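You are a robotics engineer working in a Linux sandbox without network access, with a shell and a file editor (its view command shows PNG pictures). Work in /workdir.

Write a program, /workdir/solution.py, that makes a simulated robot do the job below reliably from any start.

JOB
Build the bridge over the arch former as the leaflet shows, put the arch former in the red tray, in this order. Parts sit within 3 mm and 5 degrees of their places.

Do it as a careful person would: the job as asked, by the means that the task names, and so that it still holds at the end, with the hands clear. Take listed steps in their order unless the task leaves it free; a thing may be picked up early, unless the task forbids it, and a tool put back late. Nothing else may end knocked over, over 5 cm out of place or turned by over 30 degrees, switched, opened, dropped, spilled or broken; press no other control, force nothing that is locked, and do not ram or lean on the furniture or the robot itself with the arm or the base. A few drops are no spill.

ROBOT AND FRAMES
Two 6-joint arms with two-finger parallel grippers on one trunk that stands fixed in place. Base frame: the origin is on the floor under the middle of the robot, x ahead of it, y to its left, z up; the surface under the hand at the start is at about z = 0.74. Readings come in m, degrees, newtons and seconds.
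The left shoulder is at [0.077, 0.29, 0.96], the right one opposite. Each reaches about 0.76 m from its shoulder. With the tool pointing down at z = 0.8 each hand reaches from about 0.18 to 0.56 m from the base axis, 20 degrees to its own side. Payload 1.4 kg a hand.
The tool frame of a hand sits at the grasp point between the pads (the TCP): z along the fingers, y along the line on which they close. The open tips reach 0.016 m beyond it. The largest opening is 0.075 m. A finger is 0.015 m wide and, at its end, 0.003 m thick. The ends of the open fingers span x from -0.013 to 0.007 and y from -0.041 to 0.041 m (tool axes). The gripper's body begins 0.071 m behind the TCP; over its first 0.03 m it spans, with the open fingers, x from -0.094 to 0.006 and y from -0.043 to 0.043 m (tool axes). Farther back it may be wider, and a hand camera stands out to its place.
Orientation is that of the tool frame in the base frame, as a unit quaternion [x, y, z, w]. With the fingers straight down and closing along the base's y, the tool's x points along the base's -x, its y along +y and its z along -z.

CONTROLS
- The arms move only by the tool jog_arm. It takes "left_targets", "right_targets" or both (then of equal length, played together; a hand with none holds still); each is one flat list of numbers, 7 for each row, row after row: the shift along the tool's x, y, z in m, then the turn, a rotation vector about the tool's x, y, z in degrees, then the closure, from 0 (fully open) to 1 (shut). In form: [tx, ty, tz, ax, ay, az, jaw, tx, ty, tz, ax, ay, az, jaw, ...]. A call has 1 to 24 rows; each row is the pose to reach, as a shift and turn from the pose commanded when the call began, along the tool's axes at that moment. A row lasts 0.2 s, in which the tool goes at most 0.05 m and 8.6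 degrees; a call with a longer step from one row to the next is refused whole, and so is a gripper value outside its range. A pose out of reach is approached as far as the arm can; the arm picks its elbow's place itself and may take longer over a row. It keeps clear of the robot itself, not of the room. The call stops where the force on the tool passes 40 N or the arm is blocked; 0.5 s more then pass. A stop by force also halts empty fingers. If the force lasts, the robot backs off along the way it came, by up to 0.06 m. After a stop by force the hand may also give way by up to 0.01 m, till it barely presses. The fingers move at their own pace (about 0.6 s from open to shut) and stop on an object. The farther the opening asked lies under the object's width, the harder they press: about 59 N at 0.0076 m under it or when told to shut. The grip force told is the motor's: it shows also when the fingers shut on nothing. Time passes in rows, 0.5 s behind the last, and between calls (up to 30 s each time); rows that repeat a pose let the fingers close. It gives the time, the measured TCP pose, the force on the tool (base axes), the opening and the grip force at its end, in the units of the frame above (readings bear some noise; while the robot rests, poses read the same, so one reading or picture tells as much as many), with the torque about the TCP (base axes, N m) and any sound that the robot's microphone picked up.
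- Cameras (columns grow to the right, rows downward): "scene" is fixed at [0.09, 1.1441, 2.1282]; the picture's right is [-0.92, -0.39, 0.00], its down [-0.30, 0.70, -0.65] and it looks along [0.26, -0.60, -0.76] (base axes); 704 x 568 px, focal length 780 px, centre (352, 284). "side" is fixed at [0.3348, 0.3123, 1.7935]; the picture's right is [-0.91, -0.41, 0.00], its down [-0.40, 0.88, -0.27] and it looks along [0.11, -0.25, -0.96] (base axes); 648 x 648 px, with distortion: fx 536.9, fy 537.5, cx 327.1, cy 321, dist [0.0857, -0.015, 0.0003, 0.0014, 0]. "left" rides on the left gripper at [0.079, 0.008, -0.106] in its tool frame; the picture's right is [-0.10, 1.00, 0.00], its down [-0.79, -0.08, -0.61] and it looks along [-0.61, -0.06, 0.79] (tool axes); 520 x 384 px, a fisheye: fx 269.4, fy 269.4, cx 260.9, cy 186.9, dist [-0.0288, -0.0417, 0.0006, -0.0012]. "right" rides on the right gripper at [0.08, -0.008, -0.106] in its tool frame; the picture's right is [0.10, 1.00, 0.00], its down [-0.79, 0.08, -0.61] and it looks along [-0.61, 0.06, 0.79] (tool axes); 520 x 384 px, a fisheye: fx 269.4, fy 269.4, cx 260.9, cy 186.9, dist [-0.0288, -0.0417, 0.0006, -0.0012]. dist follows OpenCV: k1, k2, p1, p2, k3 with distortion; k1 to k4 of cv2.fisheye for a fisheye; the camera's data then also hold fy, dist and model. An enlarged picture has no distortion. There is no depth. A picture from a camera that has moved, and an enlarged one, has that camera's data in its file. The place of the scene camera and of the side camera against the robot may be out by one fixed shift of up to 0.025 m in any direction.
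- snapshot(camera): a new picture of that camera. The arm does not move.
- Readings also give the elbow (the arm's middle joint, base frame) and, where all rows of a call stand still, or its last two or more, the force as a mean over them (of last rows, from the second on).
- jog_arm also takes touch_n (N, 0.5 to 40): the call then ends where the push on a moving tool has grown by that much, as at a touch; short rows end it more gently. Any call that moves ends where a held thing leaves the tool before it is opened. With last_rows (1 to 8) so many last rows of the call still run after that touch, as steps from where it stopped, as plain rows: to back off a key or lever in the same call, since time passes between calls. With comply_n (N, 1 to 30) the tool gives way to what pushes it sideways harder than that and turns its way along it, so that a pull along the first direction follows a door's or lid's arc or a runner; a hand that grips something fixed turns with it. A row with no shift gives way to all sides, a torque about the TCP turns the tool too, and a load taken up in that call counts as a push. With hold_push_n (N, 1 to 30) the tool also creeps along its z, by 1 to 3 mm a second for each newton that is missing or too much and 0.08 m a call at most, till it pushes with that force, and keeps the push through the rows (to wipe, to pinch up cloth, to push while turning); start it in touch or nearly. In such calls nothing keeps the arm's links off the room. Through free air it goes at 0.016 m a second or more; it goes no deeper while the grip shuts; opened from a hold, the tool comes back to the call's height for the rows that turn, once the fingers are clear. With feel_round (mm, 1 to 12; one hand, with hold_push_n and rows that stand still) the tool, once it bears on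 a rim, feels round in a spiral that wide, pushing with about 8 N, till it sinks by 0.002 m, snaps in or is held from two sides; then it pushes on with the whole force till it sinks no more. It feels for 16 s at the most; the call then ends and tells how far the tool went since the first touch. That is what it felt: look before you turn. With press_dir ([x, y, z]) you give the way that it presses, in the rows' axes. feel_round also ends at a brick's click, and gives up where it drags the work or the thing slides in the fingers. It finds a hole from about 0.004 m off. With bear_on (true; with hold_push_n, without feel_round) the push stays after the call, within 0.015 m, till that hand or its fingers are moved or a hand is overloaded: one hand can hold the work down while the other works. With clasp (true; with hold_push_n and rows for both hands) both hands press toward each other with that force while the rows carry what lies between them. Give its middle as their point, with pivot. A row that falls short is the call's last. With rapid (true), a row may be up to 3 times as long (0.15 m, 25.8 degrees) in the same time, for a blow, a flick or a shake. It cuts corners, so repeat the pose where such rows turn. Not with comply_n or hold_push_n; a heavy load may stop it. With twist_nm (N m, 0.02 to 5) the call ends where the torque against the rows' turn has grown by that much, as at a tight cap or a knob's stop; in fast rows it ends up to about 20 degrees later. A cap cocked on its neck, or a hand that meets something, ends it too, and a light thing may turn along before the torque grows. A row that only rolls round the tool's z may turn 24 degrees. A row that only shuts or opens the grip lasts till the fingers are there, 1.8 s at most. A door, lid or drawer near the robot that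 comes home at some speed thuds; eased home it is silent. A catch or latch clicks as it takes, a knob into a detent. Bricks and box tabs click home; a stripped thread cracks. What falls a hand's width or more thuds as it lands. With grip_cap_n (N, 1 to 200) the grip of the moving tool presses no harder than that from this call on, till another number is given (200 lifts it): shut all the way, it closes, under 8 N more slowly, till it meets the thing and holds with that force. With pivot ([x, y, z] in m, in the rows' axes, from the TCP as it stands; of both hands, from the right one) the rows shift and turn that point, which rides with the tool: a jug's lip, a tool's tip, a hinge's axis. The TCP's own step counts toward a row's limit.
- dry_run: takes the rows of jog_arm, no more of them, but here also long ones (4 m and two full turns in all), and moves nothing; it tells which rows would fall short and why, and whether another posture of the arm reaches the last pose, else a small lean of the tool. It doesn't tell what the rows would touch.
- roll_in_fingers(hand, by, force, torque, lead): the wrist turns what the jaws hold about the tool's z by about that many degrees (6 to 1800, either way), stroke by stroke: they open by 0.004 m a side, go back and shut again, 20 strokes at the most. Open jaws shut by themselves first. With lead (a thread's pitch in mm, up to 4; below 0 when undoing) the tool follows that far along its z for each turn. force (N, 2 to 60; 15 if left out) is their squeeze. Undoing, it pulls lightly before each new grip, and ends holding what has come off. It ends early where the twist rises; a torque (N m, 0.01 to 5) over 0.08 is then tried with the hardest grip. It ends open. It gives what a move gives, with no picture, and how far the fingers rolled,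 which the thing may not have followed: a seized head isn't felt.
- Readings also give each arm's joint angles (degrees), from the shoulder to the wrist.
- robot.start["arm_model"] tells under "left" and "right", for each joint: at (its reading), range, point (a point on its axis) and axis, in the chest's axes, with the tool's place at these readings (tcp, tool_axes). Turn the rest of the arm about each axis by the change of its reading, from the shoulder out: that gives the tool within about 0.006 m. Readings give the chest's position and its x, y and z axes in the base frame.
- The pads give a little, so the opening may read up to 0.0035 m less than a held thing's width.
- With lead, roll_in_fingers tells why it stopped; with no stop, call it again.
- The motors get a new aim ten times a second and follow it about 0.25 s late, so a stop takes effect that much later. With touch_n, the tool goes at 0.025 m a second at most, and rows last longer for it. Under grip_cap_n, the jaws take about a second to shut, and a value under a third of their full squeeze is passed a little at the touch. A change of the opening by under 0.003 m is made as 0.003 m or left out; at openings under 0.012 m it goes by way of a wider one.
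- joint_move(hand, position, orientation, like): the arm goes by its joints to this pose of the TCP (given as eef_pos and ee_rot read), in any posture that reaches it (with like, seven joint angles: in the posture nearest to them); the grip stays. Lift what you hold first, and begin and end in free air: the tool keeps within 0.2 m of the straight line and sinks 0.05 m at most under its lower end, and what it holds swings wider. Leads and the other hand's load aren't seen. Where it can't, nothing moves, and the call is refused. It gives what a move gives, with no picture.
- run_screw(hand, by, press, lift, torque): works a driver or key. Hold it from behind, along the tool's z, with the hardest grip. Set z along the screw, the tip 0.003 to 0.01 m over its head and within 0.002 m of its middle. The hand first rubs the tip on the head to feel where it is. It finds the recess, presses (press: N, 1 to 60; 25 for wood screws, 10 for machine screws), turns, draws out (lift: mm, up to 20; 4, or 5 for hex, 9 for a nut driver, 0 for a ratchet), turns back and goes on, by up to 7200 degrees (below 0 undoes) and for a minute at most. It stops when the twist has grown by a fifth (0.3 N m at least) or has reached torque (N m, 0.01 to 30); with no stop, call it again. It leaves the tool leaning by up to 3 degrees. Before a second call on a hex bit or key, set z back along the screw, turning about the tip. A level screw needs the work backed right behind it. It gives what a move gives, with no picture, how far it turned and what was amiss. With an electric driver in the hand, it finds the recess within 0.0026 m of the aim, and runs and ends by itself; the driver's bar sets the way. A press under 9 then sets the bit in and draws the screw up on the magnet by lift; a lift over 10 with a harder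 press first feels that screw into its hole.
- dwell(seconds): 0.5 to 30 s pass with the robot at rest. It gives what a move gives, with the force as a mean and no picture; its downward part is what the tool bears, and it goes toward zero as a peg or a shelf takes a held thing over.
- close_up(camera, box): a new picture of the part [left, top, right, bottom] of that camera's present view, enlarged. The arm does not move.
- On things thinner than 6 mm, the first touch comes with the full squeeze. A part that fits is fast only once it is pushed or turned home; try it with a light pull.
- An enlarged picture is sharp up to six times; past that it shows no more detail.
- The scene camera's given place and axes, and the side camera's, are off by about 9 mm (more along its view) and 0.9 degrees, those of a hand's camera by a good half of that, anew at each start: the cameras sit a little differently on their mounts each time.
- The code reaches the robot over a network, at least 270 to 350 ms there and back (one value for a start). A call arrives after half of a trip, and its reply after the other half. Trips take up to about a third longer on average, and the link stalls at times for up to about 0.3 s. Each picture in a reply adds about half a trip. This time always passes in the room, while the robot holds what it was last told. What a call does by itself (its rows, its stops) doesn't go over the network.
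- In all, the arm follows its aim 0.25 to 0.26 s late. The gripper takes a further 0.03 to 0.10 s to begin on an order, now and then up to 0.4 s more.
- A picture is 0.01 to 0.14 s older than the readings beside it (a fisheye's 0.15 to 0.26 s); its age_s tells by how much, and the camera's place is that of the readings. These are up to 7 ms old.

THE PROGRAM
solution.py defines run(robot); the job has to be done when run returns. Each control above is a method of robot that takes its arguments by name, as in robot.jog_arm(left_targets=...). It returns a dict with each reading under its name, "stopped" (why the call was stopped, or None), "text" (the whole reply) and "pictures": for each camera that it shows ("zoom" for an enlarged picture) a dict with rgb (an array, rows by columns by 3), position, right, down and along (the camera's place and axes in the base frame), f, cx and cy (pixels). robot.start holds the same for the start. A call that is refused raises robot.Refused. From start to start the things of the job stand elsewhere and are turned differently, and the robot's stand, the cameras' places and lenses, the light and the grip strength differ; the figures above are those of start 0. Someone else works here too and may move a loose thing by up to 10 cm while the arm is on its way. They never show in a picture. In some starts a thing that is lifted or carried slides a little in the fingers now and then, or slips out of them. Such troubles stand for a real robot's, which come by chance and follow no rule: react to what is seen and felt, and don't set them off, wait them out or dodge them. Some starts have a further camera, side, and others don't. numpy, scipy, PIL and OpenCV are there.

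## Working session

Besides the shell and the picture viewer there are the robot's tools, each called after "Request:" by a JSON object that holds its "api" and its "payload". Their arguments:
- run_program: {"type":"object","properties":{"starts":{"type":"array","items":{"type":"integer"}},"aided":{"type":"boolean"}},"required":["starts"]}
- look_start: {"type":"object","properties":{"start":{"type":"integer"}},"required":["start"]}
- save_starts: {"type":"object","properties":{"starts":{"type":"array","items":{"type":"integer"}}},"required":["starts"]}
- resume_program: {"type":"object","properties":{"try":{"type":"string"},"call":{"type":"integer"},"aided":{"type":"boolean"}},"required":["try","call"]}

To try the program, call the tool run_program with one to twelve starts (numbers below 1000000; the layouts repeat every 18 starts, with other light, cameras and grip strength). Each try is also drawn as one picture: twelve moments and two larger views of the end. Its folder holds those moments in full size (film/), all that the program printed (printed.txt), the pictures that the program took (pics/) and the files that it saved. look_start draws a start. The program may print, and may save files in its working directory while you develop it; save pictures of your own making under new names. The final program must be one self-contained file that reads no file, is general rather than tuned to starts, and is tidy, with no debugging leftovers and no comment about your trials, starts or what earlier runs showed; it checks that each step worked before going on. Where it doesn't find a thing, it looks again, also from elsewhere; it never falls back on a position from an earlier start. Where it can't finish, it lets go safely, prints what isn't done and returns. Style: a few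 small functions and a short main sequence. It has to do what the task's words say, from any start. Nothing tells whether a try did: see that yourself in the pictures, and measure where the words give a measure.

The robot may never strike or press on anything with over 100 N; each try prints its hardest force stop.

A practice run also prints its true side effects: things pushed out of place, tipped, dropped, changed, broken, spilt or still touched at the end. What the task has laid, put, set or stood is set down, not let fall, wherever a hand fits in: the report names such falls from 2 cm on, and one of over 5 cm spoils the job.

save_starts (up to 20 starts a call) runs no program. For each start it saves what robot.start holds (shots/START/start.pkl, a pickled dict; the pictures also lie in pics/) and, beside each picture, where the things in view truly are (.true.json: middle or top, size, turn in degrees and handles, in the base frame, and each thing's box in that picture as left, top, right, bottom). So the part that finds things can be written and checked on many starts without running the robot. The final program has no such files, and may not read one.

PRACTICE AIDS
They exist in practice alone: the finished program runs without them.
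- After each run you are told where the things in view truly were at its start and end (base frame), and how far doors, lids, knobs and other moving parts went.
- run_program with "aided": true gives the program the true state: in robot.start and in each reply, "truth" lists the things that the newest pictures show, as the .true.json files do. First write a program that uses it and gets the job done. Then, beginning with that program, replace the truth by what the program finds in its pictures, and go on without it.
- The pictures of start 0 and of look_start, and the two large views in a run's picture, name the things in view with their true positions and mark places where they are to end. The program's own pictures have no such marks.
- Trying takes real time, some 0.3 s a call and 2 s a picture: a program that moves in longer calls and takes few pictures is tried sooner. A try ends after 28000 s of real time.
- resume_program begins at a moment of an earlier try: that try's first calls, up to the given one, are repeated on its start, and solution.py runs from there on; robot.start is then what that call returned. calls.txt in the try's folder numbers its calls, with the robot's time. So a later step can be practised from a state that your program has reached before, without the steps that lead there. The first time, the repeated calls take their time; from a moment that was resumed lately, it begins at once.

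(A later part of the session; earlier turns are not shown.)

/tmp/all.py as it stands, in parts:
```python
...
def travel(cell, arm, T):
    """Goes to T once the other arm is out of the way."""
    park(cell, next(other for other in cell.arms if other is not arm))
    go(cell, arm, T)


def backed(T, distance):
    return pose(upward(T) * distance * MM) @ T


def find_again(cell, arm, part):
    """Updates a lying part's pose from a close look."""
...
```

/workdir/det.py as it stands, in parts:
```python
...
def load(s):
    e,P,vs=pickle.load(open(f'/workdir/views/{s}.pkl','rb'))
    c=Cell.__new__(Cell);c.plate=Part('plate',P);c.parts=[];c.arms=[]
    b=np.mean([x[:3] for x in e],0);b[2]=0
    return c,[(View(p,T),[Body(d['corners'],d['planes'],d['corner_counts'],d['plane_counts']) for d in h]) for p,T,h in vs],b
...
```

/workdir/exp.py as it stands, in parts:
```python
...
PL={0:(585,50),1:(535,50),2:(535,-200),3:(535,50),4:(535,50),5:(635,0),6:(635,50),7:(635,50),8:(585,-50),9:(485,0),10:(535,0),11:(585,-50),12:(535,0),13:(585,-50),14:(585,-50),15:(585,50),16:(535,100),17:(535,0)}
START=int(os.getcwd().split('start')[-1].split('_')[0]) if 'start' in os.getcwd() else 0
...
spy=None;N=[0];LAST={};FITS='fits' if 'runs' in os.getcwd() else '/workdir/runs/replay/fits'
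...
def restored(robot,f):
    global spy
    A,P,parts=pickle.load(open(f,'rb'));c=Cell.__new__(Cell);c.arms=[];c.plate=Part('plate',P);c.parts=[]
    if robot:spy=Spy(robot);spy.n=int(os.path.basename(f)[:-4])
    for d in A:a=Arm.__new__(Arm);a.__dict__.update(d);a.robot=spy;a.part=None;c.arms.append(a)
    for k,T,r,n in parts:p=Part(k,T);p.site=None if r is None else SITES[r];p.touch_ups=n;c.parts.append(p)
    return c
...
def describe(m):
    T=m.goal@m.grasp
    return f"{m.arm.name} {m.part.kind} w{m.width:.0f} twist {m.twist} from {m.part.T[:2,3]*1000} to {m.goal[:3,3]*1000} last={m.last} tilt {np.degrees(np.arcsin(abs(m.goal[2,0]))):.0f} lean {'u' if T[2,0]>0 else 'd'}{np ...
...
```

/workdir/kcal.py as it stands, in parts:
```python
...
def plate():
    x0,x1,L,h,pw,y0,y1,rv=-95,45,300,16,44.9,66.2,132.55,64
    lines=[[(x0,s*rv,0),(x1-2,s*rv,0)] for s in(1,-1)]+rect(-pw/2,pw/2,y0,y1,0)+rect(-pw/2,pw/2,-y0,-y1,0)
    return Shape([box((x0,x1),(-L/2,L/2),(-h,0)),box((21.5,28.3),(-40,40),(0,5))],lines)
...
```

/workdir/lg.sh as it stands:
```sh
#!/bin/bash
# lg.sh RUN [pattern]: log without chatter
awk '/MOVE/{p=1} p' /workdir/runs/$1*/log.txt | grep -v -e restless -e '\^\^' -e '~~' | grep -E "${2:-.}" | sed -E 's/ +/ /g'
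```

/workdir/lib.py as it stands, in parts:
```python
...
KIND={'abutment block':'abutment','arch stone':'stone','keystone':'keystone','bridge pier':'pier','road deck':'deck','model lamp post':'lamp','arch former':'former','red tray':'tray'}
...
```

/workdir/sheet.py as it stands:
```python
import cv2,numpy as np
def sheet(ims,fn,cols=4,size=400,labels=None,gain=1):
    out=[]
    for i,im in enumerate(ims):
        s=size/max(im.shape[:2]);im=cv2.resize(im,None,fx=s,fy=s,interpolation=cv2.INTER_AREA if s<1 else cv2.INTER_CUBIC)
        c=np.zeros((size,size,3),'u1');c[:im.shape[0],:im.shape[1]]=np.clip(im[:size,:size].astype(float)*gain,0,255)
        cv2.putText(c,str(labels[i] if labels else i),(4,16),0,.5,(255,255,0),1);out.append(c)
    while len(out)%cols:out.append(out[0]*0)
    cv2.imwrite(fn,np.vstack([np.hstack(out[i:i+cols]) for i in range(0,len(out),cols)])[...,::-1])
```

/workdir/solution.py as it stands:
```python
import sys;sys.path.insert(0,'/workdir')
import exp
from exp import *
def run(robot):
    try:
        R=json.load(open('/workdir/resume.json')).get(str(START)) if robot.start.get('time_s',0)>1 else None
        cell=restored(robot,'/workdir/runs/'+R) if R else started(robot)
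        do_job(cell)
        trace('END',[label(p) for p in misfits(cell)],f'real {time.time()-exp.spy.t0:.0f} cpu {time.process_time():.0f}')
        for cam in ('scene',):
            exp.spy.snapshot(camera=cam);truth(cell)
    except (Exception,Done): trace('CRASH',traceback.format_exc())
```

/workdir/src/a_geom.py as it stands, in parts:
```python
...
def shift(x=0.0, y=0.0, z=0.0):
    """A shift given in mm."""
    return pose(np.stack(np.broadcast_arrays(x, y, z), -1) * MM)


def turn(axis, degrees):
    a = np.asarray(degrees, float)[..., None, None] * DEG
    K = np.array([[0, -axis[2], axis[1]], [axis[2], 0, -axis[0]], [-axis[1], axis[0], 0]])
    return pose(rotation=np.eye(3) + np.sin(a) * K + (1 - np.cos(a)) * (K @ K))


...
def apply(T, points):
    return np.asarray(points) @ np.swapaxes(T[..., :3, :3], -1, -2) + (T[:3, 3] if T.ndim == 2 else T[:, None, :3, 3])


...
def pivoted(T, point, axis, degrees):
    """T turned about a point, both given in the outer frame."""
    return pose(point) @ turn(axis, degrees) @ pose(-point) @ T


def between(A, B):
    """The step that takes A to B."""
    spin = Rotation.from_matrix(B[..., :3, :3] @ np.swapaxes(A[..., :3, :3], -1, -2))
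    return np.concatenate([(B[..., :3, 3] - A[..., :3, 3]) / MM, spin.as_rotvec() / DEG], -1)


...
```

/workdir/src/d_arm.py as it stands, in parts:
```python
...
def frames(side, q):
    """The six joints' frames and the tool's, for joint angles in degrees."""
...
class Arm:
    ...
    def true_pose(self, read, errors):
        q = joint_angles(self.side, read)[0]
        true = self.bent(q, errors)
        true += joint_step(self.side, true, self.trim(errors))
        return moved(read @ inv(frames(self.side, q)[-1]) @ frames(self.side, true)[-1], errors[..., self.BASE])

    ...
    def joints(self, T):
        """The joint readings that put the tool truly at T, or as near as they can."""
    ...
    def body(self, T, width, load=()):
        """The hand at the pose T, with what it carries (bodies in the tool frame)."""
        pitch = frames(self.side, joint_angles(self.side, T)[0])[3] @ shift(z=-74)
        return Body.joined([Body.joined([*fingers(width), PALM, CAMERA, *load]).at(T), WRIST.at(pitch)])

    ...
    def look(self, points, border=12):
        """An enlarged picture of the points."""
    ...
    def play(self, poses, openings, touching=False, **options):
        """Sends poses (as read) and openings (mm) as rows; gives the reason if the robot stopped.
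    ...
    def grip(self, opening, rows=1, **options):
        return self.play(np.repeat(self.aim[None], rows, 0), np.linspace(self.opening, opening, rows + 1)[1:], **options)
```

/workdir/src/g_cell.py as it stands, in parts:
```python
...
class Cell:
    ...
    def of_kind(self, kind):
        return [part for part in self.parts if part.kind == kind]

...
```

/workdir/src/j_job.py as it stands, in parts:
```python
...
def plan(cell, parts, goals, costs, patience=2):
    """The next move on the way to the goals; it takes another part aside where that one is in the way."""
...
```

```bash
cd /workdir && for s in 109 111; do echo "== $s"; ./lg.sh 025_start$s 'MOVE|TRUTH|TROUBLE|NUDGE|PRESS|REPICK|CRASH|END|Error' | cut -c1-260 | tail -22; done
```

```text
== 109
[346] MOVE left pier w26 twist 0 from [ 402.62 -169.27] to [536.84 141.2 789.2 ] last=True tilt 0 lean d18 real 1254 cpu 76 sim 761
[372] TRUTH f0(-1,1.0,-0.3 y-90 t0) a1(0,0.7,0.2 y90 t0) a2(0,-0.7,0.2 y-90 t0) s3(-1,-0.2,-0.1 y90 t54) s4(0,1.2,0.9 y-90 t54) s5(0,-0.3,-0.2 y90 t36) s6(-1,0.3,0.8 y-90 t36) s7(1,0.7,-0.5 y-90 t18) s8(0,0.3,-0.5 y-90 t18) k9(-1,0.0,0.3 y-90 t0) p10(1,1.0,0.6
[372] MOVE right pier w26 twist 0 from [ 465.25 -149.05] to [536.84 -92.8 789.2 ] last=True tilt 0 lean d18 real 1351 cpu 80 sim 815
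[393] TRUTH f0(-1,1.0,-0.3 y-90 t0) a1(0,0.7,0.2 y90 t0) a2(0,-0.7,0.2 y-90 t0) s3(-1,-0.2,-0.1 y90 t54) s4(0,1.2,0.9 y-90 t54) s5(0,-0.3,-0.2 y90 t36) s6(-1,0.3,0.8 y-90 t36) s7(1,0.7,-0.5 y-90 t18) s8(0,0.3,-0.5 y-90 t18) k9(-1,0.0,0.3 y-90 t0) p10(1,1.0,0.6
[396] TRUTH f0(-1,1.0,-0.3 y-90 t0) a1(0,0.7,0.2 y90 t0) a2(0,-0.7,0.2 y-90 t0) s3(-1,-0.2,-0.1 y90 t54) s4(0,1.2,0.9 y-90 t54) s5(0,-0.3,-0.2 y90 t36) s6(-1,0.3,0.8 y-90 t36) s7(1,0.7,-0.5 y-90 t18) s8(0,0.3,-0.5 y-90 t18) k9(-1,0.0,0.3 y-90 t0) p10(1,1.0,0.6
[400] TRUTH f0(-1,1.0,-0.3 y-90 t0) a1(0,0.7,0.2 y90 t0) a2(0,-0.7,0.2 y-90 t0) s3(-1,-0.2,-0.1 y90 t54) s4(0,1.2,0.9 y-90 t54) s5(0,-0.3,-0.2 y90 t36) s6(-1,0.3,0.8 y-90 t36) s7(1,0.7,-0.5 y-90 t18) s8(0,0.3,-0.5 y-90 t18) k9(-1,0.0,0.3 y-90 t0) p10(1,1.0,0.6
[400] MOVE left deck w50 twist 0 from [321.22 6.35] to [536.84 24.2 844.8 ] last=True tilt 0 lean u6 real 1458 cpu 87 sim 884
[424] TRUTH f0(-1,1.0,-0.3 y-90 t0) a1(0,0.7,0.2 y90 t0) a2(0,-0.7,0.2 y-90 t0) s3(-1,-0.2,0.9 y90 t54) s4(0,1.2,0.9 y-90 t54) s5(0,-0.3,-0.2 y90 t36) s6(-1,0.3,0.8 y-90 t36) s7(1,0.7,-0.5 y-90 t18) s8(0,0.3,-0.5 y-90 t18) k9(-1,0.0,0.3 y-90 t0) p10(1,1.0,0.6 
[424] MOVE right lamp w14 twist 0 from [ 423.68 -290.1 ] to [536.84 24.2 852.8 ] last=True tilt 0 lean u42 real 1551 cpu 91 sim 938
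[449] TRUTH f0(-1,1.0,-0.3 y-90 t0) a1(0,0.7,0.2 y90 t0) a2(0,-0.7,0.2 y-90 t0) s3(-1,-0.2,0.9 y90 t54) s4(0,1.2,0.9 y-90 t54) s5(0,-0.3,-0.2 y90 t36) s6(-1,0.3,0.8 y-90 t36) s7(1,0.7,-0.5 y-90 t18) s8(0,0.3,-0.5 y-90 t18) k9(-1,0.0,0.3 y-90 t0) p10(1,1.0,0.6 
[453] TRUTH f0(-1,1.0,-0.3 y-90 t0) a1(0,0.7,0.2 y90 t0) a2(0,-0.7,0.2 y-90 t0) s3(-1,-0.2,0.9 y90 t54) s4(0,1.2,0.9 y-90 t54) s5(0,-0.3,-0.2 y90 t36) s6(-1,0.3,0.8 y-90 t36) s7(1,0.7,-0.5 y-90 t18) s8(0,0.3,-0.5 y-90 t18) k9(-1,0.0,0.3 y-90 t0) p10(1,1.0,0.6 
[456] TRUTH f0(-1,1.0,-0.3 y-90 t0) a1(0,0.7,0.2 y90 t0) a2(0,-0.7,0.2 y-90 t0) s3(-1,-0.2,0.9 y90 t54) s4(0,1.2,0.9 y-90 t54) s5(0,-0.3,-0.2 y90 t36) s6(-1,0.3,0.8 y-90 t36) s7(1,0.7,-0.5 y-90 t18) s8(0,0.3,-0.5 y-90 t18) k9(-1,0.0,0.3 y-90 t0) p10(1,1.0,0.6 
[459] TRUTH f0(-1,1.0,-0.3 y-90 t0) a1(0,0.7,0.2 y90 t0) a2(0,-0.7,0.2 y-90 t0) s3(-1,-0.2,0.9 y90 t54) s4(0,1.2,0.9 y-90 t54) s5(0,-0.3,-0.2 y90 t36) s6(-1,0.3,0.8 y-90 t36) s7(1,0.7,-0.5 y-90 t18) s8(0,0.3,-0.5 y-90 t18) k9(-1,0.0,0.3 y-90 t0) p10(1,1.0,0.6 
[461] TRUTH f0(-1,1.0,-0.3 y-90 t0) a1(0,0.7,0.2 y90 t0) a2(0,-0.7,0.2 y-90 t0) s3(-1,-0.2,0.9 y90 t54) s4(0,1.2,0.9 y-90 t54) s5(0,-0.3,-0.2 y90 t36) s6(-1,0.3,0.8 y-90 t36) s7(1,0.7,-0.5 y-90 t18) s8(0,0.3,-0.5 y-90 t18) k9(-1,0.0,0.3 y-90 t0) p10(1,1.0,0.6 
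[464] TRUTH f0(-1,1.0,-0.3 y-90 t0) a1(0,0.7,0.2 y90 t0) a2(0,-0.7,0.2 y-90 t0) s3(-1,-0.2,0.9 y90 t54) s4(0,1.2,0.9 y-90 t54) s5(0,-0.3,-0.2 y90 t36) s6(-1,0.3,0.8 y-90 t36) s7(1,0.7,-0.5 y-90 t18) s8(0,0.3,-0.5 y-90 t18) k9(-1,0.0,0.3 y-90 t0) p10(1,1.0,0.6 
[466] TRUTH f0(-1,1.0,-0.3 y-90 t0) a1(0,0.7,0.2 y90 t0) a2(0,-0.7,0.2 y-90 t0) s3(-1,-0.2,0.9 y90 t54) s4(0,1.2,0.9 y-90 t54) s5(0,-0.3,-0.2 y90 t36) s6(-1,0.3,0.8 y-90 t36) s7(1,0.7,-0.5 y-90 t18) s8(0,0.3,-0.5 y-90 t18) k9(-1,0.0,0.3 y-90 t0) p10(1,1.0,0.6 
[466] MOVE right former w22 twist 0 from [535.74 24.64] to [ 548.77 -299.55 743.29] last=True tilt 0 lean d36 real 1706 cpu 105 sim 1047
[491] TRUTH a1(0,0.7,0.2 y90 t0) a2(0,-0.7,0.2 y-90 t0) s3(-6,-1.2,0.9 y91 t54) p10(1,1.0,0.6 y90 t0) p11(0,0.0,0.6 y-90 t0) d12(1,1.0,-0.1 y90 t0) l13(1,1.0,0.7 y107 t0)
[493] TRUTH a1(0,0.7,0.2 y90 t0) a2(0,-0.7,0.2 y-90 t0) s3(-6,-1.2,0.9 y91 t54) p10(1,1.0,0.6 y90 t0) p11(0,0.0,0.6 y-90 t0) d12(1,1.0,-0.1 y90 t0) l13(1,1.0,0.7 y107 t0)
[495] TRUTH a1(0,0.7,0.2 y90 t0) a2(0,-0.7,0.2 y-90 t0) s3(-6,-1.2,0.9 y91 t54) p10(1,1.0,0.6 y90 t0) p11(0,0.0,0.6 y-90 t0) d12(1,1.0,-0.1 y90 t0) l13(1,1.0,0.7 y107 t0)
[497] TRUTH a1(0,0.7,0.2 y90 t0) a2(0,-0.7,0.2 y-90 t0) s3(-6,-1.2,0.9 y91 t54) p10(1,1.0,0.6 y90 t0) p11(0,0.0,0.6 y-90 t0) d12(1,1.0,-0.1 y90 t0) l13(1,1.0,0.7 y107 t0)
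[497] CRASH Traceback (most recent call last):
== 111
[360] MOVE right pier w44 twist 0 from [ 428.62 -441.63] to [521.14 -82.63 789.2 ] last=True tilt 0 lean u36 real 1299 cpu 64 sim 809
[380] TRUTH f0(-2,-1.0,-0.3 y-90 t0) a1(0,0.7,0.2 y90 t0) a2(0,-0.7,0.2 y-90 t0) s3(0,-2.2,0.9 y90 t54) s4(0,-0.8,-0.1 y-90 t54) s5(0,-1.3,0.8 y90 t36) s6(0,-0.7,-0.2 y-90 t36) s7(-1,-1.3,0.5 y-90 t18) s8(0,-0.7,-0.5 y90 t18) k9(0,-1.0,0.3 y90 t0) p10(-1,0.0,0
[383] TRUTH f0(-2,-1.0,-0.3 y-90 t0) a1(0,0.7,0.2 y90 t0) a2(0,-0.7,0.2 y-90 t0) s3(0,-2.2,0.9 y90 t54) s4(0,-0.8,-0.1 y-90 t54) s5(0,-1.3,0.8 y90 t36) s6(0,-0.7,-0.2 y-90 t36) s7(-1,-1.3,0.5 y-90 t18) s8(0,-0.7,-0.5 y90 t18) k9(0,-1.0,0.3 y90 t0) p10(-1,0.0,0
[386] TRUTH f0(-2,-1.0,-0.3 y-90 t0) a1(0,0.7,0.2 y90 t0) a2(0,-0.7,0.2 y-90 t0) s3(0,-2.2,0.9 y90 t54) s4(0,-0.8,-0.1 y-90 t54) s5(0,-1.3,0.8 y90 t36) s6(0,-0.7,-0.2 y-90 t36) s7(-1,-1.3,0.5 y-90 t18) s8(0,-0.7,-0.5 y90 t18) k9(0,-1.0,0.3 y90 t0) p10(-1,0.0,0
[386] MOVE left deck w50 twist 0 from [357.99 11.74] to [521.14 34.37 844.8 ] last=True tilt 0 lean u12 real 1400 cpu 71 sim 879
[409] TRUTH f0(-2,-1.0,-0.3 y-90 t0) a1(0,0.7,0.2 y90 t0) a2(0,-0.7,0.2 y-90 t0) s3(0,-2.2,0.9 y90 t54) s4(0,-0.8,-0.1 y-90 t54) s5(0,-1.3,0.8 y90 t36) s6(0,-0.7,-0.2 y-90 t36) s7(-1,-1.3,0.5 y-90 t18) s8(0,-0.7,-0.5 y90 t18) k9(0,-1.0,0.3 y90 t0) p10(-1,0.0,0
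[411] TRUTH f0(-2,-1.0,-0.3 y-90 t0) a1(0,0.7,0.2 y90 t0) a2(0,-0.7,0.2 y-90 t0) s3(0,-2.2,0.9 y90 t54) s4(0,-0.8,-0.1 y-90 t54) s5(0,-1.3,0.8 y90 t36) s6(0,-0.7,-0.2 y-90 t36) s7(-1,-1.3,0.5 y-90 t18) s8(0,-0.7,-0.5 y90 t18) k9(0,-1.0,0.3 y90 t0) p10(-1,0.0,0
[411] REPICK deck12
[411] MOVE left deck w50 twist 0 from [518.58 33.88] to [521.14 34.37 844.8 ] last=True tilt 0 lean u12 real 1493 cpu 75 sim 938
[457] TRUTH f0(-2,-1.0,-0.3 y-90 t0) a1(0,0.7,0.2 y90 t0) a2(0,-0.7,0.2 y-90 t0) s3(0,-2.2,1.9 y90 t54) s4(0,-0.8,-0.1 y-90 t54) s5(0,-1.3,0.8 y90 t36) s6(0,-0.7,-0.2 y-90 t36) s7(-1,-1.3,-0.5 y-90 t18) s8(0,-0.7,-0.5 y90 t18) k9(0,-1.0,0.3 y90 t0) p10(0,0.0,0
[457] MOVE left lamp w14 twist 0 from [ 474.47 -126.36] to [521.14 34.37 852.8 ] last=True tilt 0 lean u24 real 1669 cpu 80 sim 1029
[482] TRUTH f0(-2,-1.0,-0.3 y-90 t0) a1(0,0.7,0.2 y90 t0) a2(0,-0.7,0.2 y-90 t0) s3(0,-2.2,1.9 y90 t54) s4(0,-0.8,-0.1 y-90 t54) s5(0,-1.3,0.8 y90 t36) s6(0,-0.7,-0.2 y-90 t36) s7(-1,-1.3,-0.5 y-90 t18) s8(0,-0.7,-0.5 y90 t18) k9(0,-1.0,0.3 y90 t0) p10(0,0.0,0
[484] TRUTH f0(-2,-1.0,-0.3 y-90 t0) a1(0,0.7,0.2 y90 t0) a2(0,-0.7,0.2 y-90 t0) s3(0,-2.2,1.9 y90 t54) s4(0,-0.8,-0.1 y-90 t54) s5(0,-1.3,0.8 y90 t36) s6(0,-0.7,-0.2 y-90 t36) s7(-1,-1.3,-0.5 y-90 t18) s8(0,-0.7,-0.5 y90 t18) k9(0,-1.0,0.3 y90 t0) p10(0,0.0,0
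[488] TRUTH f0(-2,-1.0,-0.3 y-90 t0) a1(0,0.7,0.2 y90 t0) a2(0,-0.7,0.2 y-90 t0) s3(0,-2.2,1.9 y90 t54) s4(0,-0.8,-0.1 y-90 t54) s5(0,-1.3,0.8 y90 t36) s6(0,-0.7,-0.2 y-90 t36) s7(-1,-1.3,-0.5 y-90 t18) s8(0,-0.7,-0.5 y90 t18) k9(0,-1.0,0.3 y90 t0) p10(0,0.0,0
[491] TRUTH f0(-2,-1.0,-0.3 y-90 t0) a1(0,0.7,0.2 y90 t0) a2(0,-0.7,0.2 y-90 t0) s3(0,-2.2,1.9 y90 t54) s4(0,-0.8,-0.1 y-90 t54) s5(0,-1.3,0.8 y90 t36) s6(0,-0.7,-0.2 y-90 t36) s7(-1,-1.3,-0.5 y-90 t18) s8(0,-0.7,-0.5 y90 t18) k9(0,-1.0,0.3 y90 t0) p10(0,0.0,0
[493] TRUTH f0(-2,-1.0,-0.3 y-90 t0) a1(0,0.7,0.2 y90 t0) a2(0,-0.7,0.2 y-90 t0) s3(0,-2.2,1.9 y90 t54) s4(0,-0.8,-0.1 y-90 t54) s5(0,-1.3,0.8 y90 t36) s6(0,-0.7,-0.2 y-90 t36) s7(-1,-1.3,-0.5 y-90 t18) s8(0,-0.7,-0.5 y90 t18) k9(0,-1.0,0.3 y90 t0) p10(0,0.0,0
[493] MOVE right former w22 twist 0 from [519.67 34.01] to [ 548.78 -305.97 743.3 ] last=True tilt 0 lean d42 real 1802 cpu 90 sim 1119
[515] TRUTH a1(0,0.7,0.2 y90 t0) a2(0,-0.7,0.2 y-90 t0) s3(1,11.8,-6.1 y92 t47) s4(6,-19.8,-13.1 y-100 t48) p10(-1,0.0,0.6 y90 t0) p11(-1,-1.0,0.6 y-90 t0) d12(-2,-1.0,-0.1 y-90 t0) l13(-2,-1.0,0.7 y-52 t0)
[517] TRUTH a1(0,0.7,0.2 y90 t0) a2(0,-0.7,0.2 y-90 t0) s3(1,11.8,-6.1 y92 t47) s4(6,-19.8,-13.1 y-100 t48) p10(-1,0.0,0.6 y90 t0) p11(-1,-1.0,0.6 y-90 t0) d12(-2,-1.0,-0.1 y-90 t0) l13(-2,-1.0,0.7 y-52 t0)
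[520] TRUTH a1(0,0.7,0.2 y90 t0) a2(0,-0.7,0.2 y-90 t0) s3(1,11.8,-6.1 y92 t47) s4(6,-19.8,-13.1 y-100 t48) p10(-1,0.0,0.6 y90 t0) p11(-1,-1.0,0.6 y-90 t0) d12(-2,-1.0,-0.1 y-90 t0) l13(-2,-1.0,0.7 y-52 t0)
[522] TRUTH a1(0,0.7,0.2 y90 t0) a2(0,-0.7,0.2 y-90 t0) s3(1,11.8,-6.1 y92 t47) s4(6,-19.8,-13.1 y-100 t48) p10(-1,0.0,0.6 y90 t0) p11(-1,-1.0,0.6 y-90 t0) d12(-2,-1.0,-0.1 y-90 t0) l13(-2,-1.0,0.7 y-52 t0)
[522] CRASH Traceback (most recent call last):
```

View /workdir/runs/025_start109/film.png

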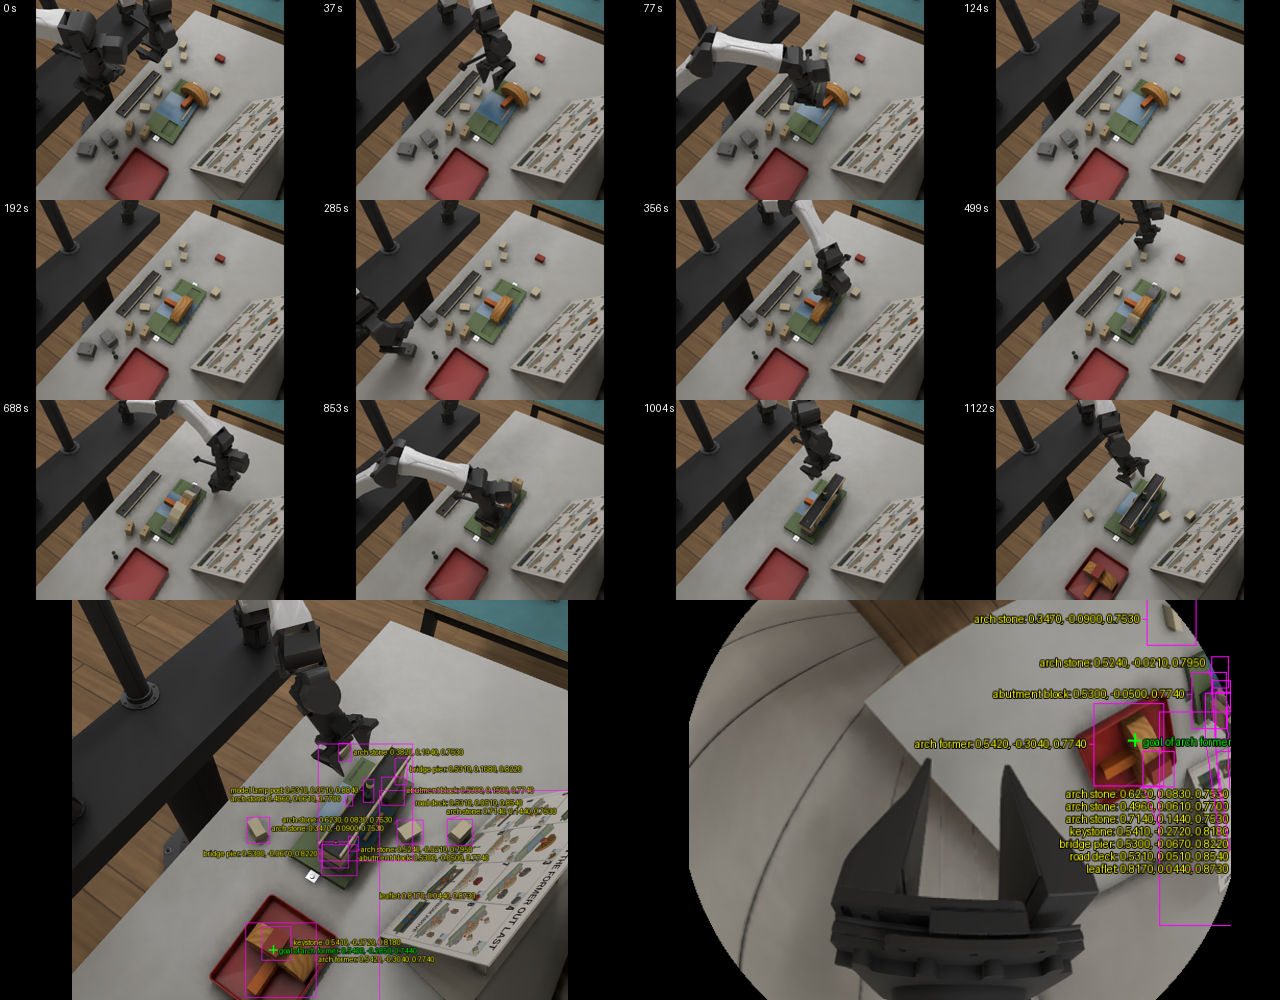

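```bash
cd /workdir && ./lg.sh 025_start109 | awk '/\[466\] MOVE/{p=1} p' | grep -v TRUTH | head -24 | cut -c1-150; tail -8 runs/025_start109/log.txt | cut -c1-150; ls pics runs/001* runs/002* runs/001*/pics runs/002*/pics 2>/dev/null | head -50; for s in 110 111 114 116 119; do ./lg.sh 025_start$s | awk '/MOVE .* former/{n=NR} {a[NR]=$0} END{for(i=n;i<n+12;i++)print a[i]}' | grep -e MOVE -e lag | cut -c1-130; done
```

```text
[466] MOVE right former w22 twist 0 from [535.74 24.64] to [ 548.77 -299.55 743.29] last=True tilt 0 lean d36 real 1706 cpu 105 sim 1047
[469] #248 lying former 0.70 268 [ 0.78 2.2 -0.36 0.47 0.2 -0.17]
[471] #249 lying former 0.74 278 [ 0.92 -1.33 -0.17 -0.03 0.17 -0.26]
[474] lag [ 0.1 -0.2 0.4 0.01 -0. -0. ]
[475] lag [ 4.3 0.86 0.93 0.18 -1.07 0.04]
[476] lag [ 4.5 1.14 0.56 0.21 -1.21 0.05]
[477] LAG [-3.95 -0.97 -6.07 -0.33 1.3 0.4 ] 11 [ 53. 40. 94. 21. 117. 50.]
[479] LAG [ 0.55 -2.52 1.27 -0.51 -0.82 -0.33] 33 [ -14. 65. 44. 81. 54. -104.]
[481] #250 held former 0.62 315 [-1.02 -0.86 -0.17 0.54 -0.23 -0.22]
[482] #251 lying tray 0.45 458 [-2.86 3.39 -1.66 -0.2 -0.09 0.5 ]
[487] #252 lying former 0.70 332 [-0.46 -2.18 -0.85 -0.02 0.28 0.06]
[489] LAG [-0.12 -0.7 -1.25 0.7 -0.34 0.23] 25 [-39. 13. 85. 82. 89. 5.]
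[491] #253 bridge plate 0.62 1400 [-0.48 -0.16 -0.4 -0.06 0.15 -0.06]
[491] #254 built deck 0.76 706 [-2.56 -1.79 3. 0.27 0.46 0.21]
[491] SITS deck12 [-2.53 -1.81 3. 0.27 0.46 0.21] 0.76 706 True
[491] #255 built abutment 0.47 46 [-0.06 -0.18 -0.05 0.07 -0.01 -0.17]
[491] SITS abut1 [-0.06 -0.2 -0.05 0.07 -0.01 -0.17] 0.47 46 True
[491] #256 built pier 0.77 65 [ 0.12 0.13 -0.06 0.09 -0.1 0.01]
[491] SITS pier10 [ 0.08 0.09 -0.06 0.09 -0.1 0.02] 0.77 65 True
[491] #257 built keystone 0.48 31 [-0.02 -0.01 0.02 -0. 0.06 0. ]
[491] #258 built stone 0.10 40 [-0.08 0.04 -0.01 -0.01 0. -0.02]
[491] #259 built stone 0.15 33 [-0.06 -0.05 -0. 0. -0.01 0.03]
[491] #260 built stone 0.19 49 [-0.65 0.04 -0.06 -0.02 -0.03 0.03]
[491] #261 built lamp 0.61 106 [ 0.62 -0.05 0.11 0.09 -0.01 -0. ]
    ~~~~~~~^^^^^^
  File "/workdir/src/j_job.py", line 154, in inspect
    look_closer(cell, part)
    ~~~~~~~~~~~^^^^^^^^^^^^
  File "/workdir/src/j_job.py", line 136, in look_closer
    raise Trouble(f"the {part.kind} does not show at its place")
exp.Trouble: the stone does not show at its place

pics:
mont0.png
mont1.png
mont2.png
v.png
v2.png

runs/001_start0:
calls.txt
film
film.png
pics
printed.txt
solution.py

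runs/001_start0/pics:
000_left.json
000_left.png
000_right.json
000_right.png
000_scene.json
000_scene.png
000_side.json
000_side.png
001_zoom.json
001_zoom.png
002_zoom.json
002_zoom.png
003_zoom.json
003_zoom.png
004_zoom.json
004_zoom.png
005_zoom.json
005_zoom.png
006_zoom.json
006_zoom.png
007_zoom.json
007_zoom.png
008_zoom.json
008_zoom.png
009_zoom.json
009_zoom.png
[500] MOVE right former w22 twist 0 from [ 511.29 -165.5 ] to [ 536.03 -522.88 743.7 ] last=True tilt 0 lean d48 real 1853 cpu 122
[508] lag [ 0.03 0.21 0.73 0. -0.12 0.1 ]
[509] lag [ 3.87 1.08 2.64 0.25 -1.22 -0.3 ]
[510] lag [ 5. 1.15 2.89 0.38 -1.5 -0.25]
[493] MOVE right former w22 twist 0 from [519.67 34.01] to [ 548.78 -305.97 743.3 ] last=True tilt 0 lean d42 real 1802 cpu 90 sim
[502] lag [-0.1 0.3 0.71 -0.03 -0.03 0.11]
[503] lag [ 3.81 1.83 0.89 0.25 -0.47 0.23]
[504] lag [ 2.43 0.97 1.23 0.15 -0.36 0.15]
[535] MOVE right former w22 twist 0 from [629.82 57.96] to [ 657.29 -284.49 743.86] last=True tilt 0 lean d42 real 1939 cpu 103 si
[544] lag [ 0. 0.1 0.6 -0.03 -0.01 0.11]
[545] lag [ 5.13 0.45 1.21 0.19 -1.12 0.3 ]
[546] lag [ 4.78 -0.08 1.09 0.32 -1.17 0.11]
[495] MOVE right former w22 twist 0 from [574.7 -40.43] to [ 604.17 -380.19 743.11] last=True tilt 0 lean d42 real 1866 cpu 109 si
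[503] lag [ 0. 0. 0.71 0.01 -0.01 -0. ]
[504] lag [ 4.17 0.36 1.23 0.23 -1.1 -0.02]
[505] lag [ 4.71 0.66 1.12 0.21 -1.13 -0.03]
[572] MOVE right former w22 twist 0 from [583.59 -56.87] to [ 609.08 -397.75 744.1 ] last=True tilt 0 lean d36 real 2132 cpu 122 s
[579] lag [ 0.4 -0.4 0.91 0.04 -0.01 -0.11]
[580] lag [ 5.73 1.12 1.17 0.14 -1.18 -0.06]
[581] lag [ 4.17 0.87 1.27 0.09 -0.85 0.05]
```

```bash
cd /workdir && python3 - <<'E'
import glob,cv2,numpy as np
from sheet import sheet
fs=sorted(glob.glob('runs/001_start0/pics/*zoom.png'))+sorted(glob.glob('runs/002_start*/pics/*zoom.png'))+sorted(glob.glob('runs/003_start*/pics/*zoom.png'))
print(len(fs));ims=[cv2.imread(f)[...,::-1] for f in fs[:30]]
sheet(ims,'/tmp/s.png',6,220)
for i,f in enumerate(fs[:30]):print(i,f[5:],end='; ')
E
```

```text
11
0 001_start0/pics/001_zoom.png; 1 001_start0/pics/002_zoom.png; 2 001_start0/pics/003_zoom.png; 3 001_start0/pics/004_zoom.png; 4 001_start0/pics/005_zoom.png; 5 001_start0/pics/006_zoom.png; 6 001_start0/pics/007_zoom.png; 7 001_start0/pics/008_zoom.png; 8 001_start0/pics/009_zoom.png; 9 003_start0/pics/004_zoom.png; 10 003_start0/pics/005_zoom.png; 
```

View /tmp/s.png

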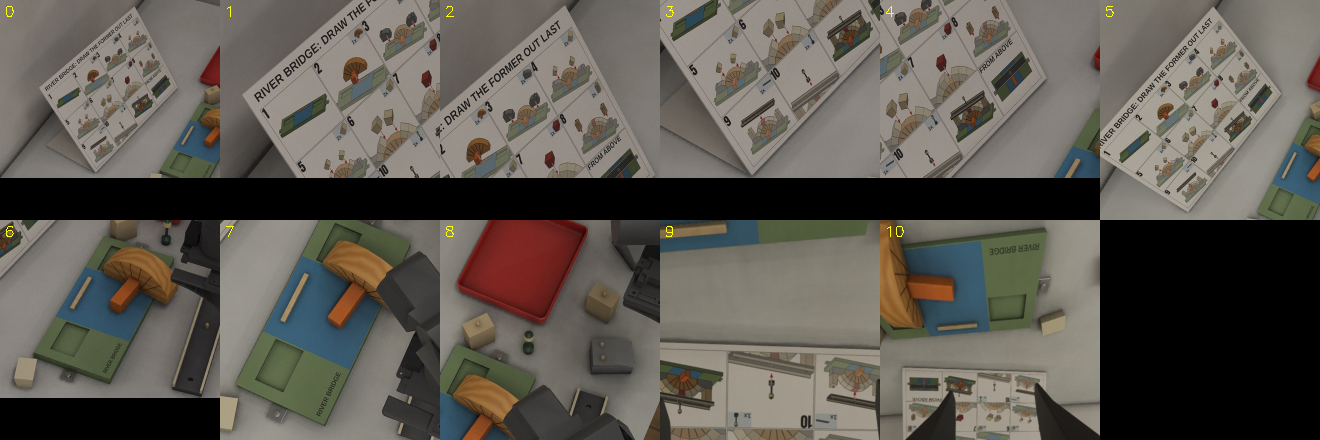

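```bash
cd /workdir && python3 - <<'E'
import glob,cv2,numpy as np,os
from sheet import sheet
for s in (109,111,116):
    fs=sorted(glob.glob(f'runs/025_start{s}/pics/*zoom.png'),key=lambda f:int(os.path.basename(f).split('_')[0]))
    print(s,[os.path.basename(f)[:3] for f in fs[-22:]])
def im(s,n):
    f=glob.glob(f'runs/025_start{s}/pics/{n:03d}_zoom.png')[0];return np.clip(cv2.imread(f)[...,::-1]*1.6,0,255).astype('u1')
E
grep -c . runs/025_start109/calls.txt; sed -n '466,478p' runs/025_start109/calls.txt | cut -c1-140
```

```text
109 ['496', '497', '500', '501', '506', '509', '512', '514', '517', '519', '521', '522', '524', '534', '535', '536', '540', '541', '545', '547', '550', '552']
111 ['528', '529', '532', '533', '536', '537', '539', '543', '544', '547', '549', '552', '553', '555', '564', '565', '569', '572', '574', '576', '577', '579']
116 ['523', '525', '526', '532', '533', '536', '537', '540', '541', '544', '546', '548', '550', '552', '553', '562', '563', '567', '570', '572', '574', '576']
497
466 1047.1 s close_up
467 1051.8 s jog_arm
468 1052.1 s close_up
469 1052.6 s close_up
470 1055.6 s jog_arm
471 1056.2 s close_up
472 1059.2 s jog_arm
473 1060.4 s jog_arm
474 1062.7 s jog_arm
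475 1067.7 s jog_arm
476 1070.3 s jog_arm
477 1073.3 s jog_arm
478 1079.4 s jog_arm
```

```bash
cd /workdir && python3 - <<'E'
import glob,cv2,numpy as np,os
from sheet import sheet
def im(s,n):
    f=glob.glob(f'runs/025_start{s}/pics/{n:03d}_zoom.png')[0];return np.clip(cv2.imread(f)[...,::-1]*1.6,0,255).astype('u1')
sheet([im(109,521),im(109,524),im(111,552),im(111,555),im(116,550),im(116,553)],'/tmp/s.png',3,520)
E
```

```text
(no output)
```

View /tmp/s.png

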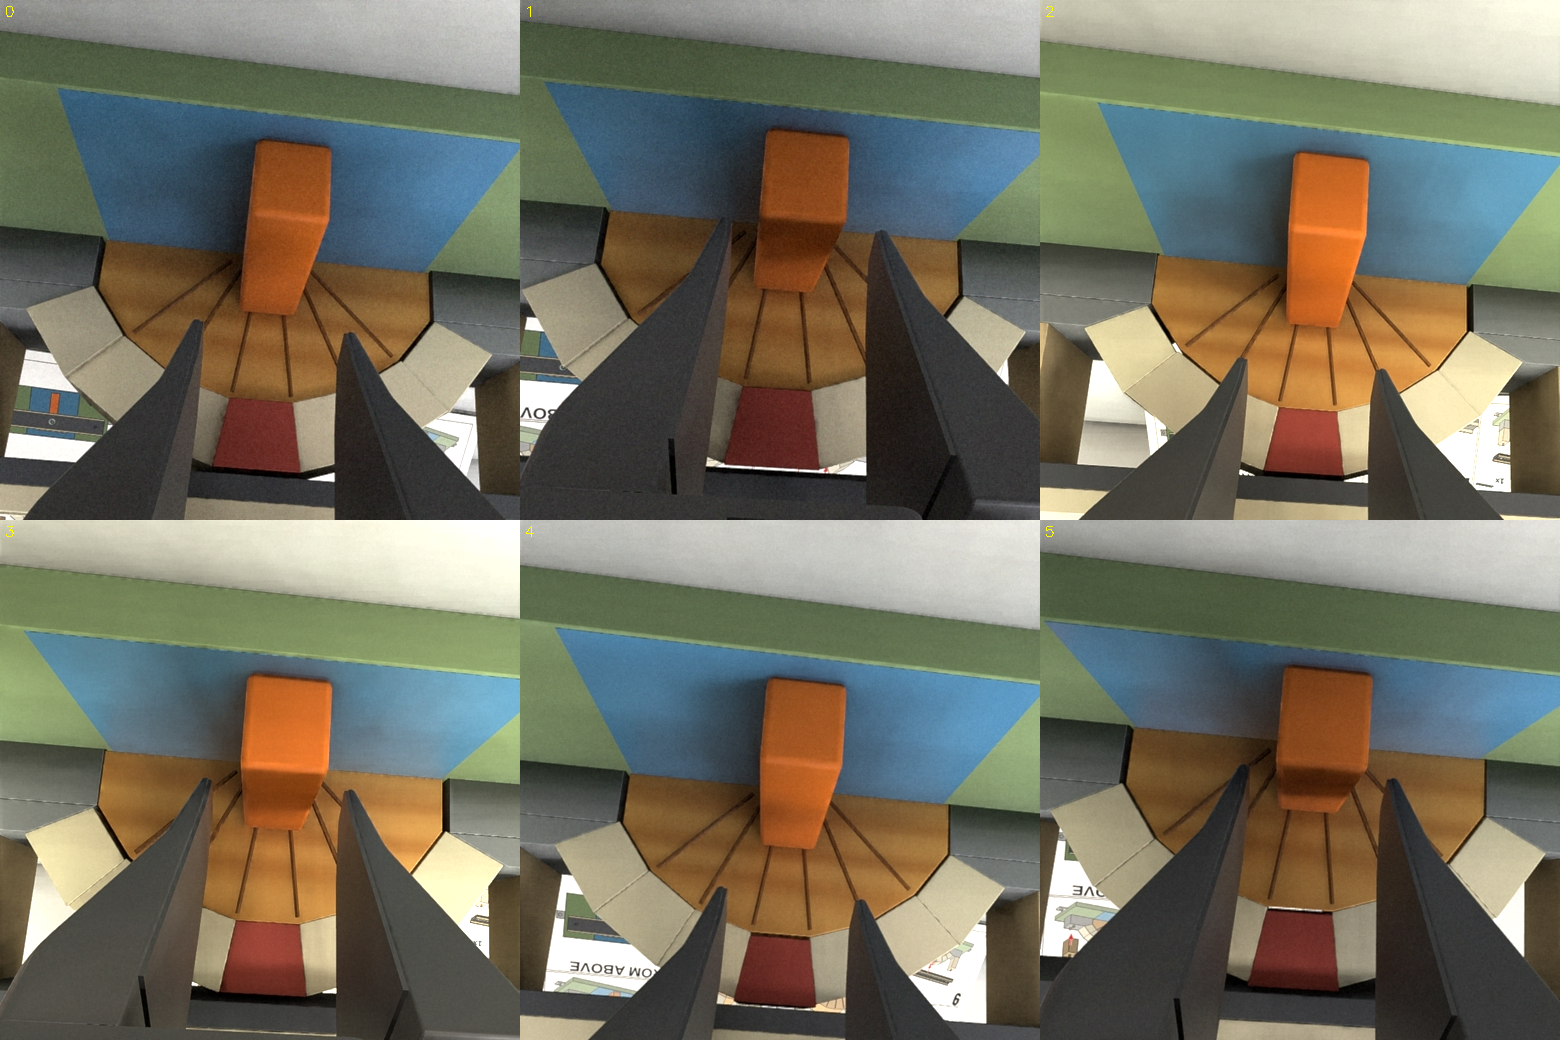

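```bash
cd /workdir && ls runs/025_start{109,111,114,116,119}/snaps | sort -n | tail -8 | tr '\n' ' '; for s in 109 111 114 116 119 110; do ls runs/025_start$s/snaps | sort -n | tail -3 | tr '\n' ' '; echo; done
cat > x_pull.py <<'E'
import sys;sys.path.insert(0,'/workdir')
import exp
from exp import *
def xs(cell,arm,tag):
    v=arm.look(apply(cell.plate.T,box((-60,0),(-90,90),(0,90))*MM))
    P=shift(PL[START%18][0]-5,PL[START%18][1],756);o=[]
    for t in exp.spy.truth:
        if 'centre' in t and KIND.get(t['name']) in('stone','keystone','former'):
            c=(np.array(t['centre'])-P[:3,3])*1000;o.append((c[1] if 'former' not in t['name'] else -999,f"{c[0]+32.3*('former' in t['name']):.0f}/{c[2]:.0f}"+(f"(y{c[1]:.0f} t{t['tilt']:.1f} w{t['yaw']:.1f})" if 'former' in t['name'] else '')))
    print(tag,*[x for _,x in sorted(o)],'lag',between(arm.aim,arm.read),'w',round(arm.width,1))
def pull(cell,cap=5,dz=0,pitch=0,steps=(3,6,10,15,20,26,32,45,60),pace=2):
    former,tray=cell.of_kind('former')[0],cell.of_kind('tray')[0]
    inside = turn(Z, np.arange(0, 360, 10)) @ shift(16, 0, 4)
    spare = (np.array([91, 76]) - abs(apply(inside, former.shape.body.corners)[..., :2]).max(1) / MM).min(1)
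    move = plan(cell, [former], tray.T @ inside[spare > 4], 0.4 * np.clip(10 - spare[spare > 4], 0, None))
    arm=move.arm;print(describe(move),move.grasp[:3,3]*1000)
    arm.opening = move.opening
    travel(cell, arm, backed(move.tool, 50))
    for distance in (16, 0):
        find_again(cell, arm, former)
        arm.move(backed(move.tool, distance), pace=8 if distance else 4)
    xs(cell,arm,'open')
    arm.grip(0,touching=True,grip_cap_n=cap)
    xs(cell,arm,'shut');print('force',exp.spy.last.get(arm.name+'_grasp_force'))
    start=arm.tool;arm.aim=arm.read
    for x in steps:
        arm.move(pivoted(shift(-x,0,dz)@start,former.T[:3,3]-(x+20)*MM*X,Y,pitch),pace=pace,touching=True)
        xs(cell,arm,f'{x:2d}')
def run(robot):
    R=json.load(open('/workdir/resume.json'))[str(START)]
    cell=restored(robot,'/workdir/runs/'+R['snap'])
    try:pull(cell,**R['args'])
    except (Exception,Done):print(traceback.format_exc())
E
cp x_pull.py solution.py
cat > resume.json <<'E'
{"109":{"snap":"025_start109/snaps/466.pkl","args":{"cap":5}},
"116":{"snap":"025_start116/snaps/495.pkl","args":{"cap":60,"dz":0,"pitch":1.5}},
"111":{"snap":"025_start111/snaps/493.pkl","args":{"cap":3}}}
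E
```

```text
525.pkl 532.pkl 535.pkl 541.pkl 554.pkl 566.pkl 572.pkl 589.pkl 464.pkl 466.pkl 487.pkl 
491.pkl 493.pkl 512.pkl 
532.pkl 535.pkl 554.pkl 
493.pkl 495.pkl 513.pkl 
566.pkl 572.pkl 589.pkl 
482.pkl 494.pkl 500.pkl 
```

Request:
{"api": "resume_program", "payload": {"try": "025_start109", "call": 466, "aided": true}}

```text
start 109: the program ran to its end; ended at 1094 s after 31 calls; force stops 0; side effects: bridge centring is still touched; picture: runs/026_start109/film.png
truly, at the start (base frame, m): abutment block middle [0.347, -0.221, 0.764], turned -14.0 degrees; abutment block middle [0.307, -0.306, 0.764], turned 24.0 degrees; arch stone middle [0.387, -0.024, 0.753], turned -62.0 degrees; arch stone middle [0.388, 0.077, 0.753], turned 10.0 degrees; arch stone middle [0.334, 0.392, 0.753], turned -173.0 degrees; arch stone middle [0.379, 0.325, 0.753], turned 21.0 degrees; arch stone middle [0.608, 0.218, 0.753], turned 175.0 degrees; arch stone middle [0.341, 0.238, 0.753], turned -147.0 degrees; keystone middle [0.536, 0.415, 0.753], turned 86.0 degrees; bridge pier middle [0.396, -0.142, 0.772], turned 23.0 degrees; bridge pier middle [0.46, -0.125, 0.772], turned 9.0 degrees; road deck middle [0.316, 0.033, 0.749], turned -91.0 degrees; model lamp post middle [0.417, -0.263, 0.77], turned 70.0 degrees; arch former middle [0.533, 0.114, 0.786], turned -10.0 degrees; red tray top [0.54, -0.285, 0.744], turned -90.0 degrees; red tray middle [0.54, -0.285, 0.752], turned -90.0 degrees
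truly, at the end (base frame, m): abutment block middle [0.53, -0.05, 0.774], turned -90.0 degrees; abutment block middle [0.53, 0.15, 0.774], turned 90.0 degrees; arch stone middle [0.528, -0.021, 0.795], turned 90.0 degrees; arch stone middle [0.528, -0.001, 0.814], turned 90.0 degrees; arch stone middle [0.53, 0.121, 0.795], turned -90.0 degrees; arch stone middle [0.529, 0.101, 0.813], turned -90.0 degrees; arch stone middle [0.522, 0.076, 0.825], turned -90.0 degrees; arch stone middle [0.523, 0.023, 0.826], turned -90.0 degrees; keystone middle [0.519, 0.05, 0.83], turned -90.0 degrees; bridge pier middle [0.53, 0.168, 0.822], turned 90.0 degrees; bridge pier middle [0.53, -0.067, 0.822], turned -90.0 degrees; road deck middle [0.531, 0.051, 0.854], turned 90.0 degrees; model lamp post middle [0.531, 0.051, 0.884], turned 107.0 degrees; arch former middle [0.441, 0.048, 0.786], turned -90.0 degrees; red tray top [0.54, -0.285, 0.744], turned -90.0 degrees; red tray middle [0.54, -0.285, 0.752], turned -90.0 degrees
right former w22 twist 0 from [535.74  24.64] to [ 548.77 -299.55  743.29] last=True tilt 0 lean d36 [-83.02   0.    22.77]
open -1/30(y1 t0.0 w-90.0) -1/39 0/57 1/69 -1/74 0/69 -1/58 0/39 lag [ 0.27  0.25  1.07 -0.08 -0.02 -0.  ] w 37.7
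shut -1/30(y1 t0.0 w-90.0) -1/39 0/57 1/69 -1/74 0/69 -1/58 0/39 lag [ 0.41  0.93 -0.08  0.1  -0.35 -0.03] w 22.0
force None
 3 -2/30(y0 t0.0 w-90.0) -1/39 0/57 1/69 -1/74 0/69 -1/58 0/39 lag [ 1.62  0.15 -0.22  0.13 -0.3   0.11] w 22.0
 6 -4/30(y0 t0.0 w-90.0) -1/39 0/57 1/69 -1/74 0/69 -1/58 0/39 lag [ 2.3   0.05 -0.22 -0.02 -0.39  0.01] w 21.8
10 -7/30(y-1 t0.0 w-90.0) -1/39 0/58 1/70 -2/74 -1/69 -1/58 0/39 lag [ 2.66 -0.39  0.11 -0.05 -0.3   0.13] w 21.8
15 -11/30(y-1 t0.0 w-90.0) -1/39 0/58 0/70 -3/74 -1/69 -1/58 0/39 lag [ 3.95 -0.44 -0.28 -0.08 -0.52  0.  ] w 21.8
20 -17/30(y-1 t0.0 w-90.0) -2/39 -1/58 -2/70 -6/74 -3/69 -1/57 0/39 lag [ 3.12 -0.51  0.08 -0.05 -0.44 -0.01] w 21.8
26 -23/31(y-1 t0.0 w-90.0) -2/39 -1/58 -4/70 -7/74 -5/69 -1/57 0/39 lag [ 3.1  -0.97  0.56 -0.05 -0.38  0.08] w 21.8
32 -28/30(y-2 t0.0 w-90.0) -2/39 -2/58 -5/70 -8/74 -6/69 -1/57 0/39 lag [ 3.96 -1.06  0.18  0.03 -0.41  0.08] w 21.8
45 -42/30(y-2 t0.0 w-90.0) -2/39 -2/58 -6/70 -10/74 -7/69 -1/57 0/39 lag [ 2.83 -0.88  0.48  0.01 -0.43  0.13] w 21.8
60 -56/30(y-2 t0.0 w-90.0) -2/39 -2/58 -7/70 -11/74 -8/69 -1/57 0/39 lag [ 3.25 -0.87  0.45  0.01 -0.48  0.07] w 21.8
```

```bash
cd /workdir && python3 - <<'E'
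s=open('x_pull.py').read()
s=s.replace("def pull(cell,cap=5,dz=0,pitch=0,steps=(3,6,10,15,20,26,32,45,60),pace=2):","def pull(cell,cap=5,dz=0,pitch=0,steps=(3,6,10,15,20,26,32,45,60),pace=2,dy=0,fast=0):")
s=s.replace("start=arm.tool;arm.aim=arm.read\n","start=arm.true_pose(arm.aim,arm.errors)\n")
s=s.replace("        arm.move(pivoted(shift(-x,0,dz)@start,former.T[:3,3]-(x+20)*MM*X,Y,pitch),pace=pace,touching=True)\n","""        T=pivoted(shift(-x,dy,dz)@start,former.T[:3,3]-(x+20)*MM*X,Y,pitch)
        if fast:arm.play(np.repeat(frames(arm.side,arm.joints(T))[-1][None],3,0),arm.opening,touching=True,rapid=True)
        else:arm.move(T,pace=pace,touching=True)
""")
s=s.replace("    xs(cell,arm,'open')\n","")
open('x_pull.py','w').write(s)
E
cp x_pull.py solution.py
cat > resume.json <<'E'
{"109":{"snap":"025_start109/snaps/466.pkl","args":{"cap":5,"steps":[55],"fast":1}}}
E
```

```text
(no output)
```

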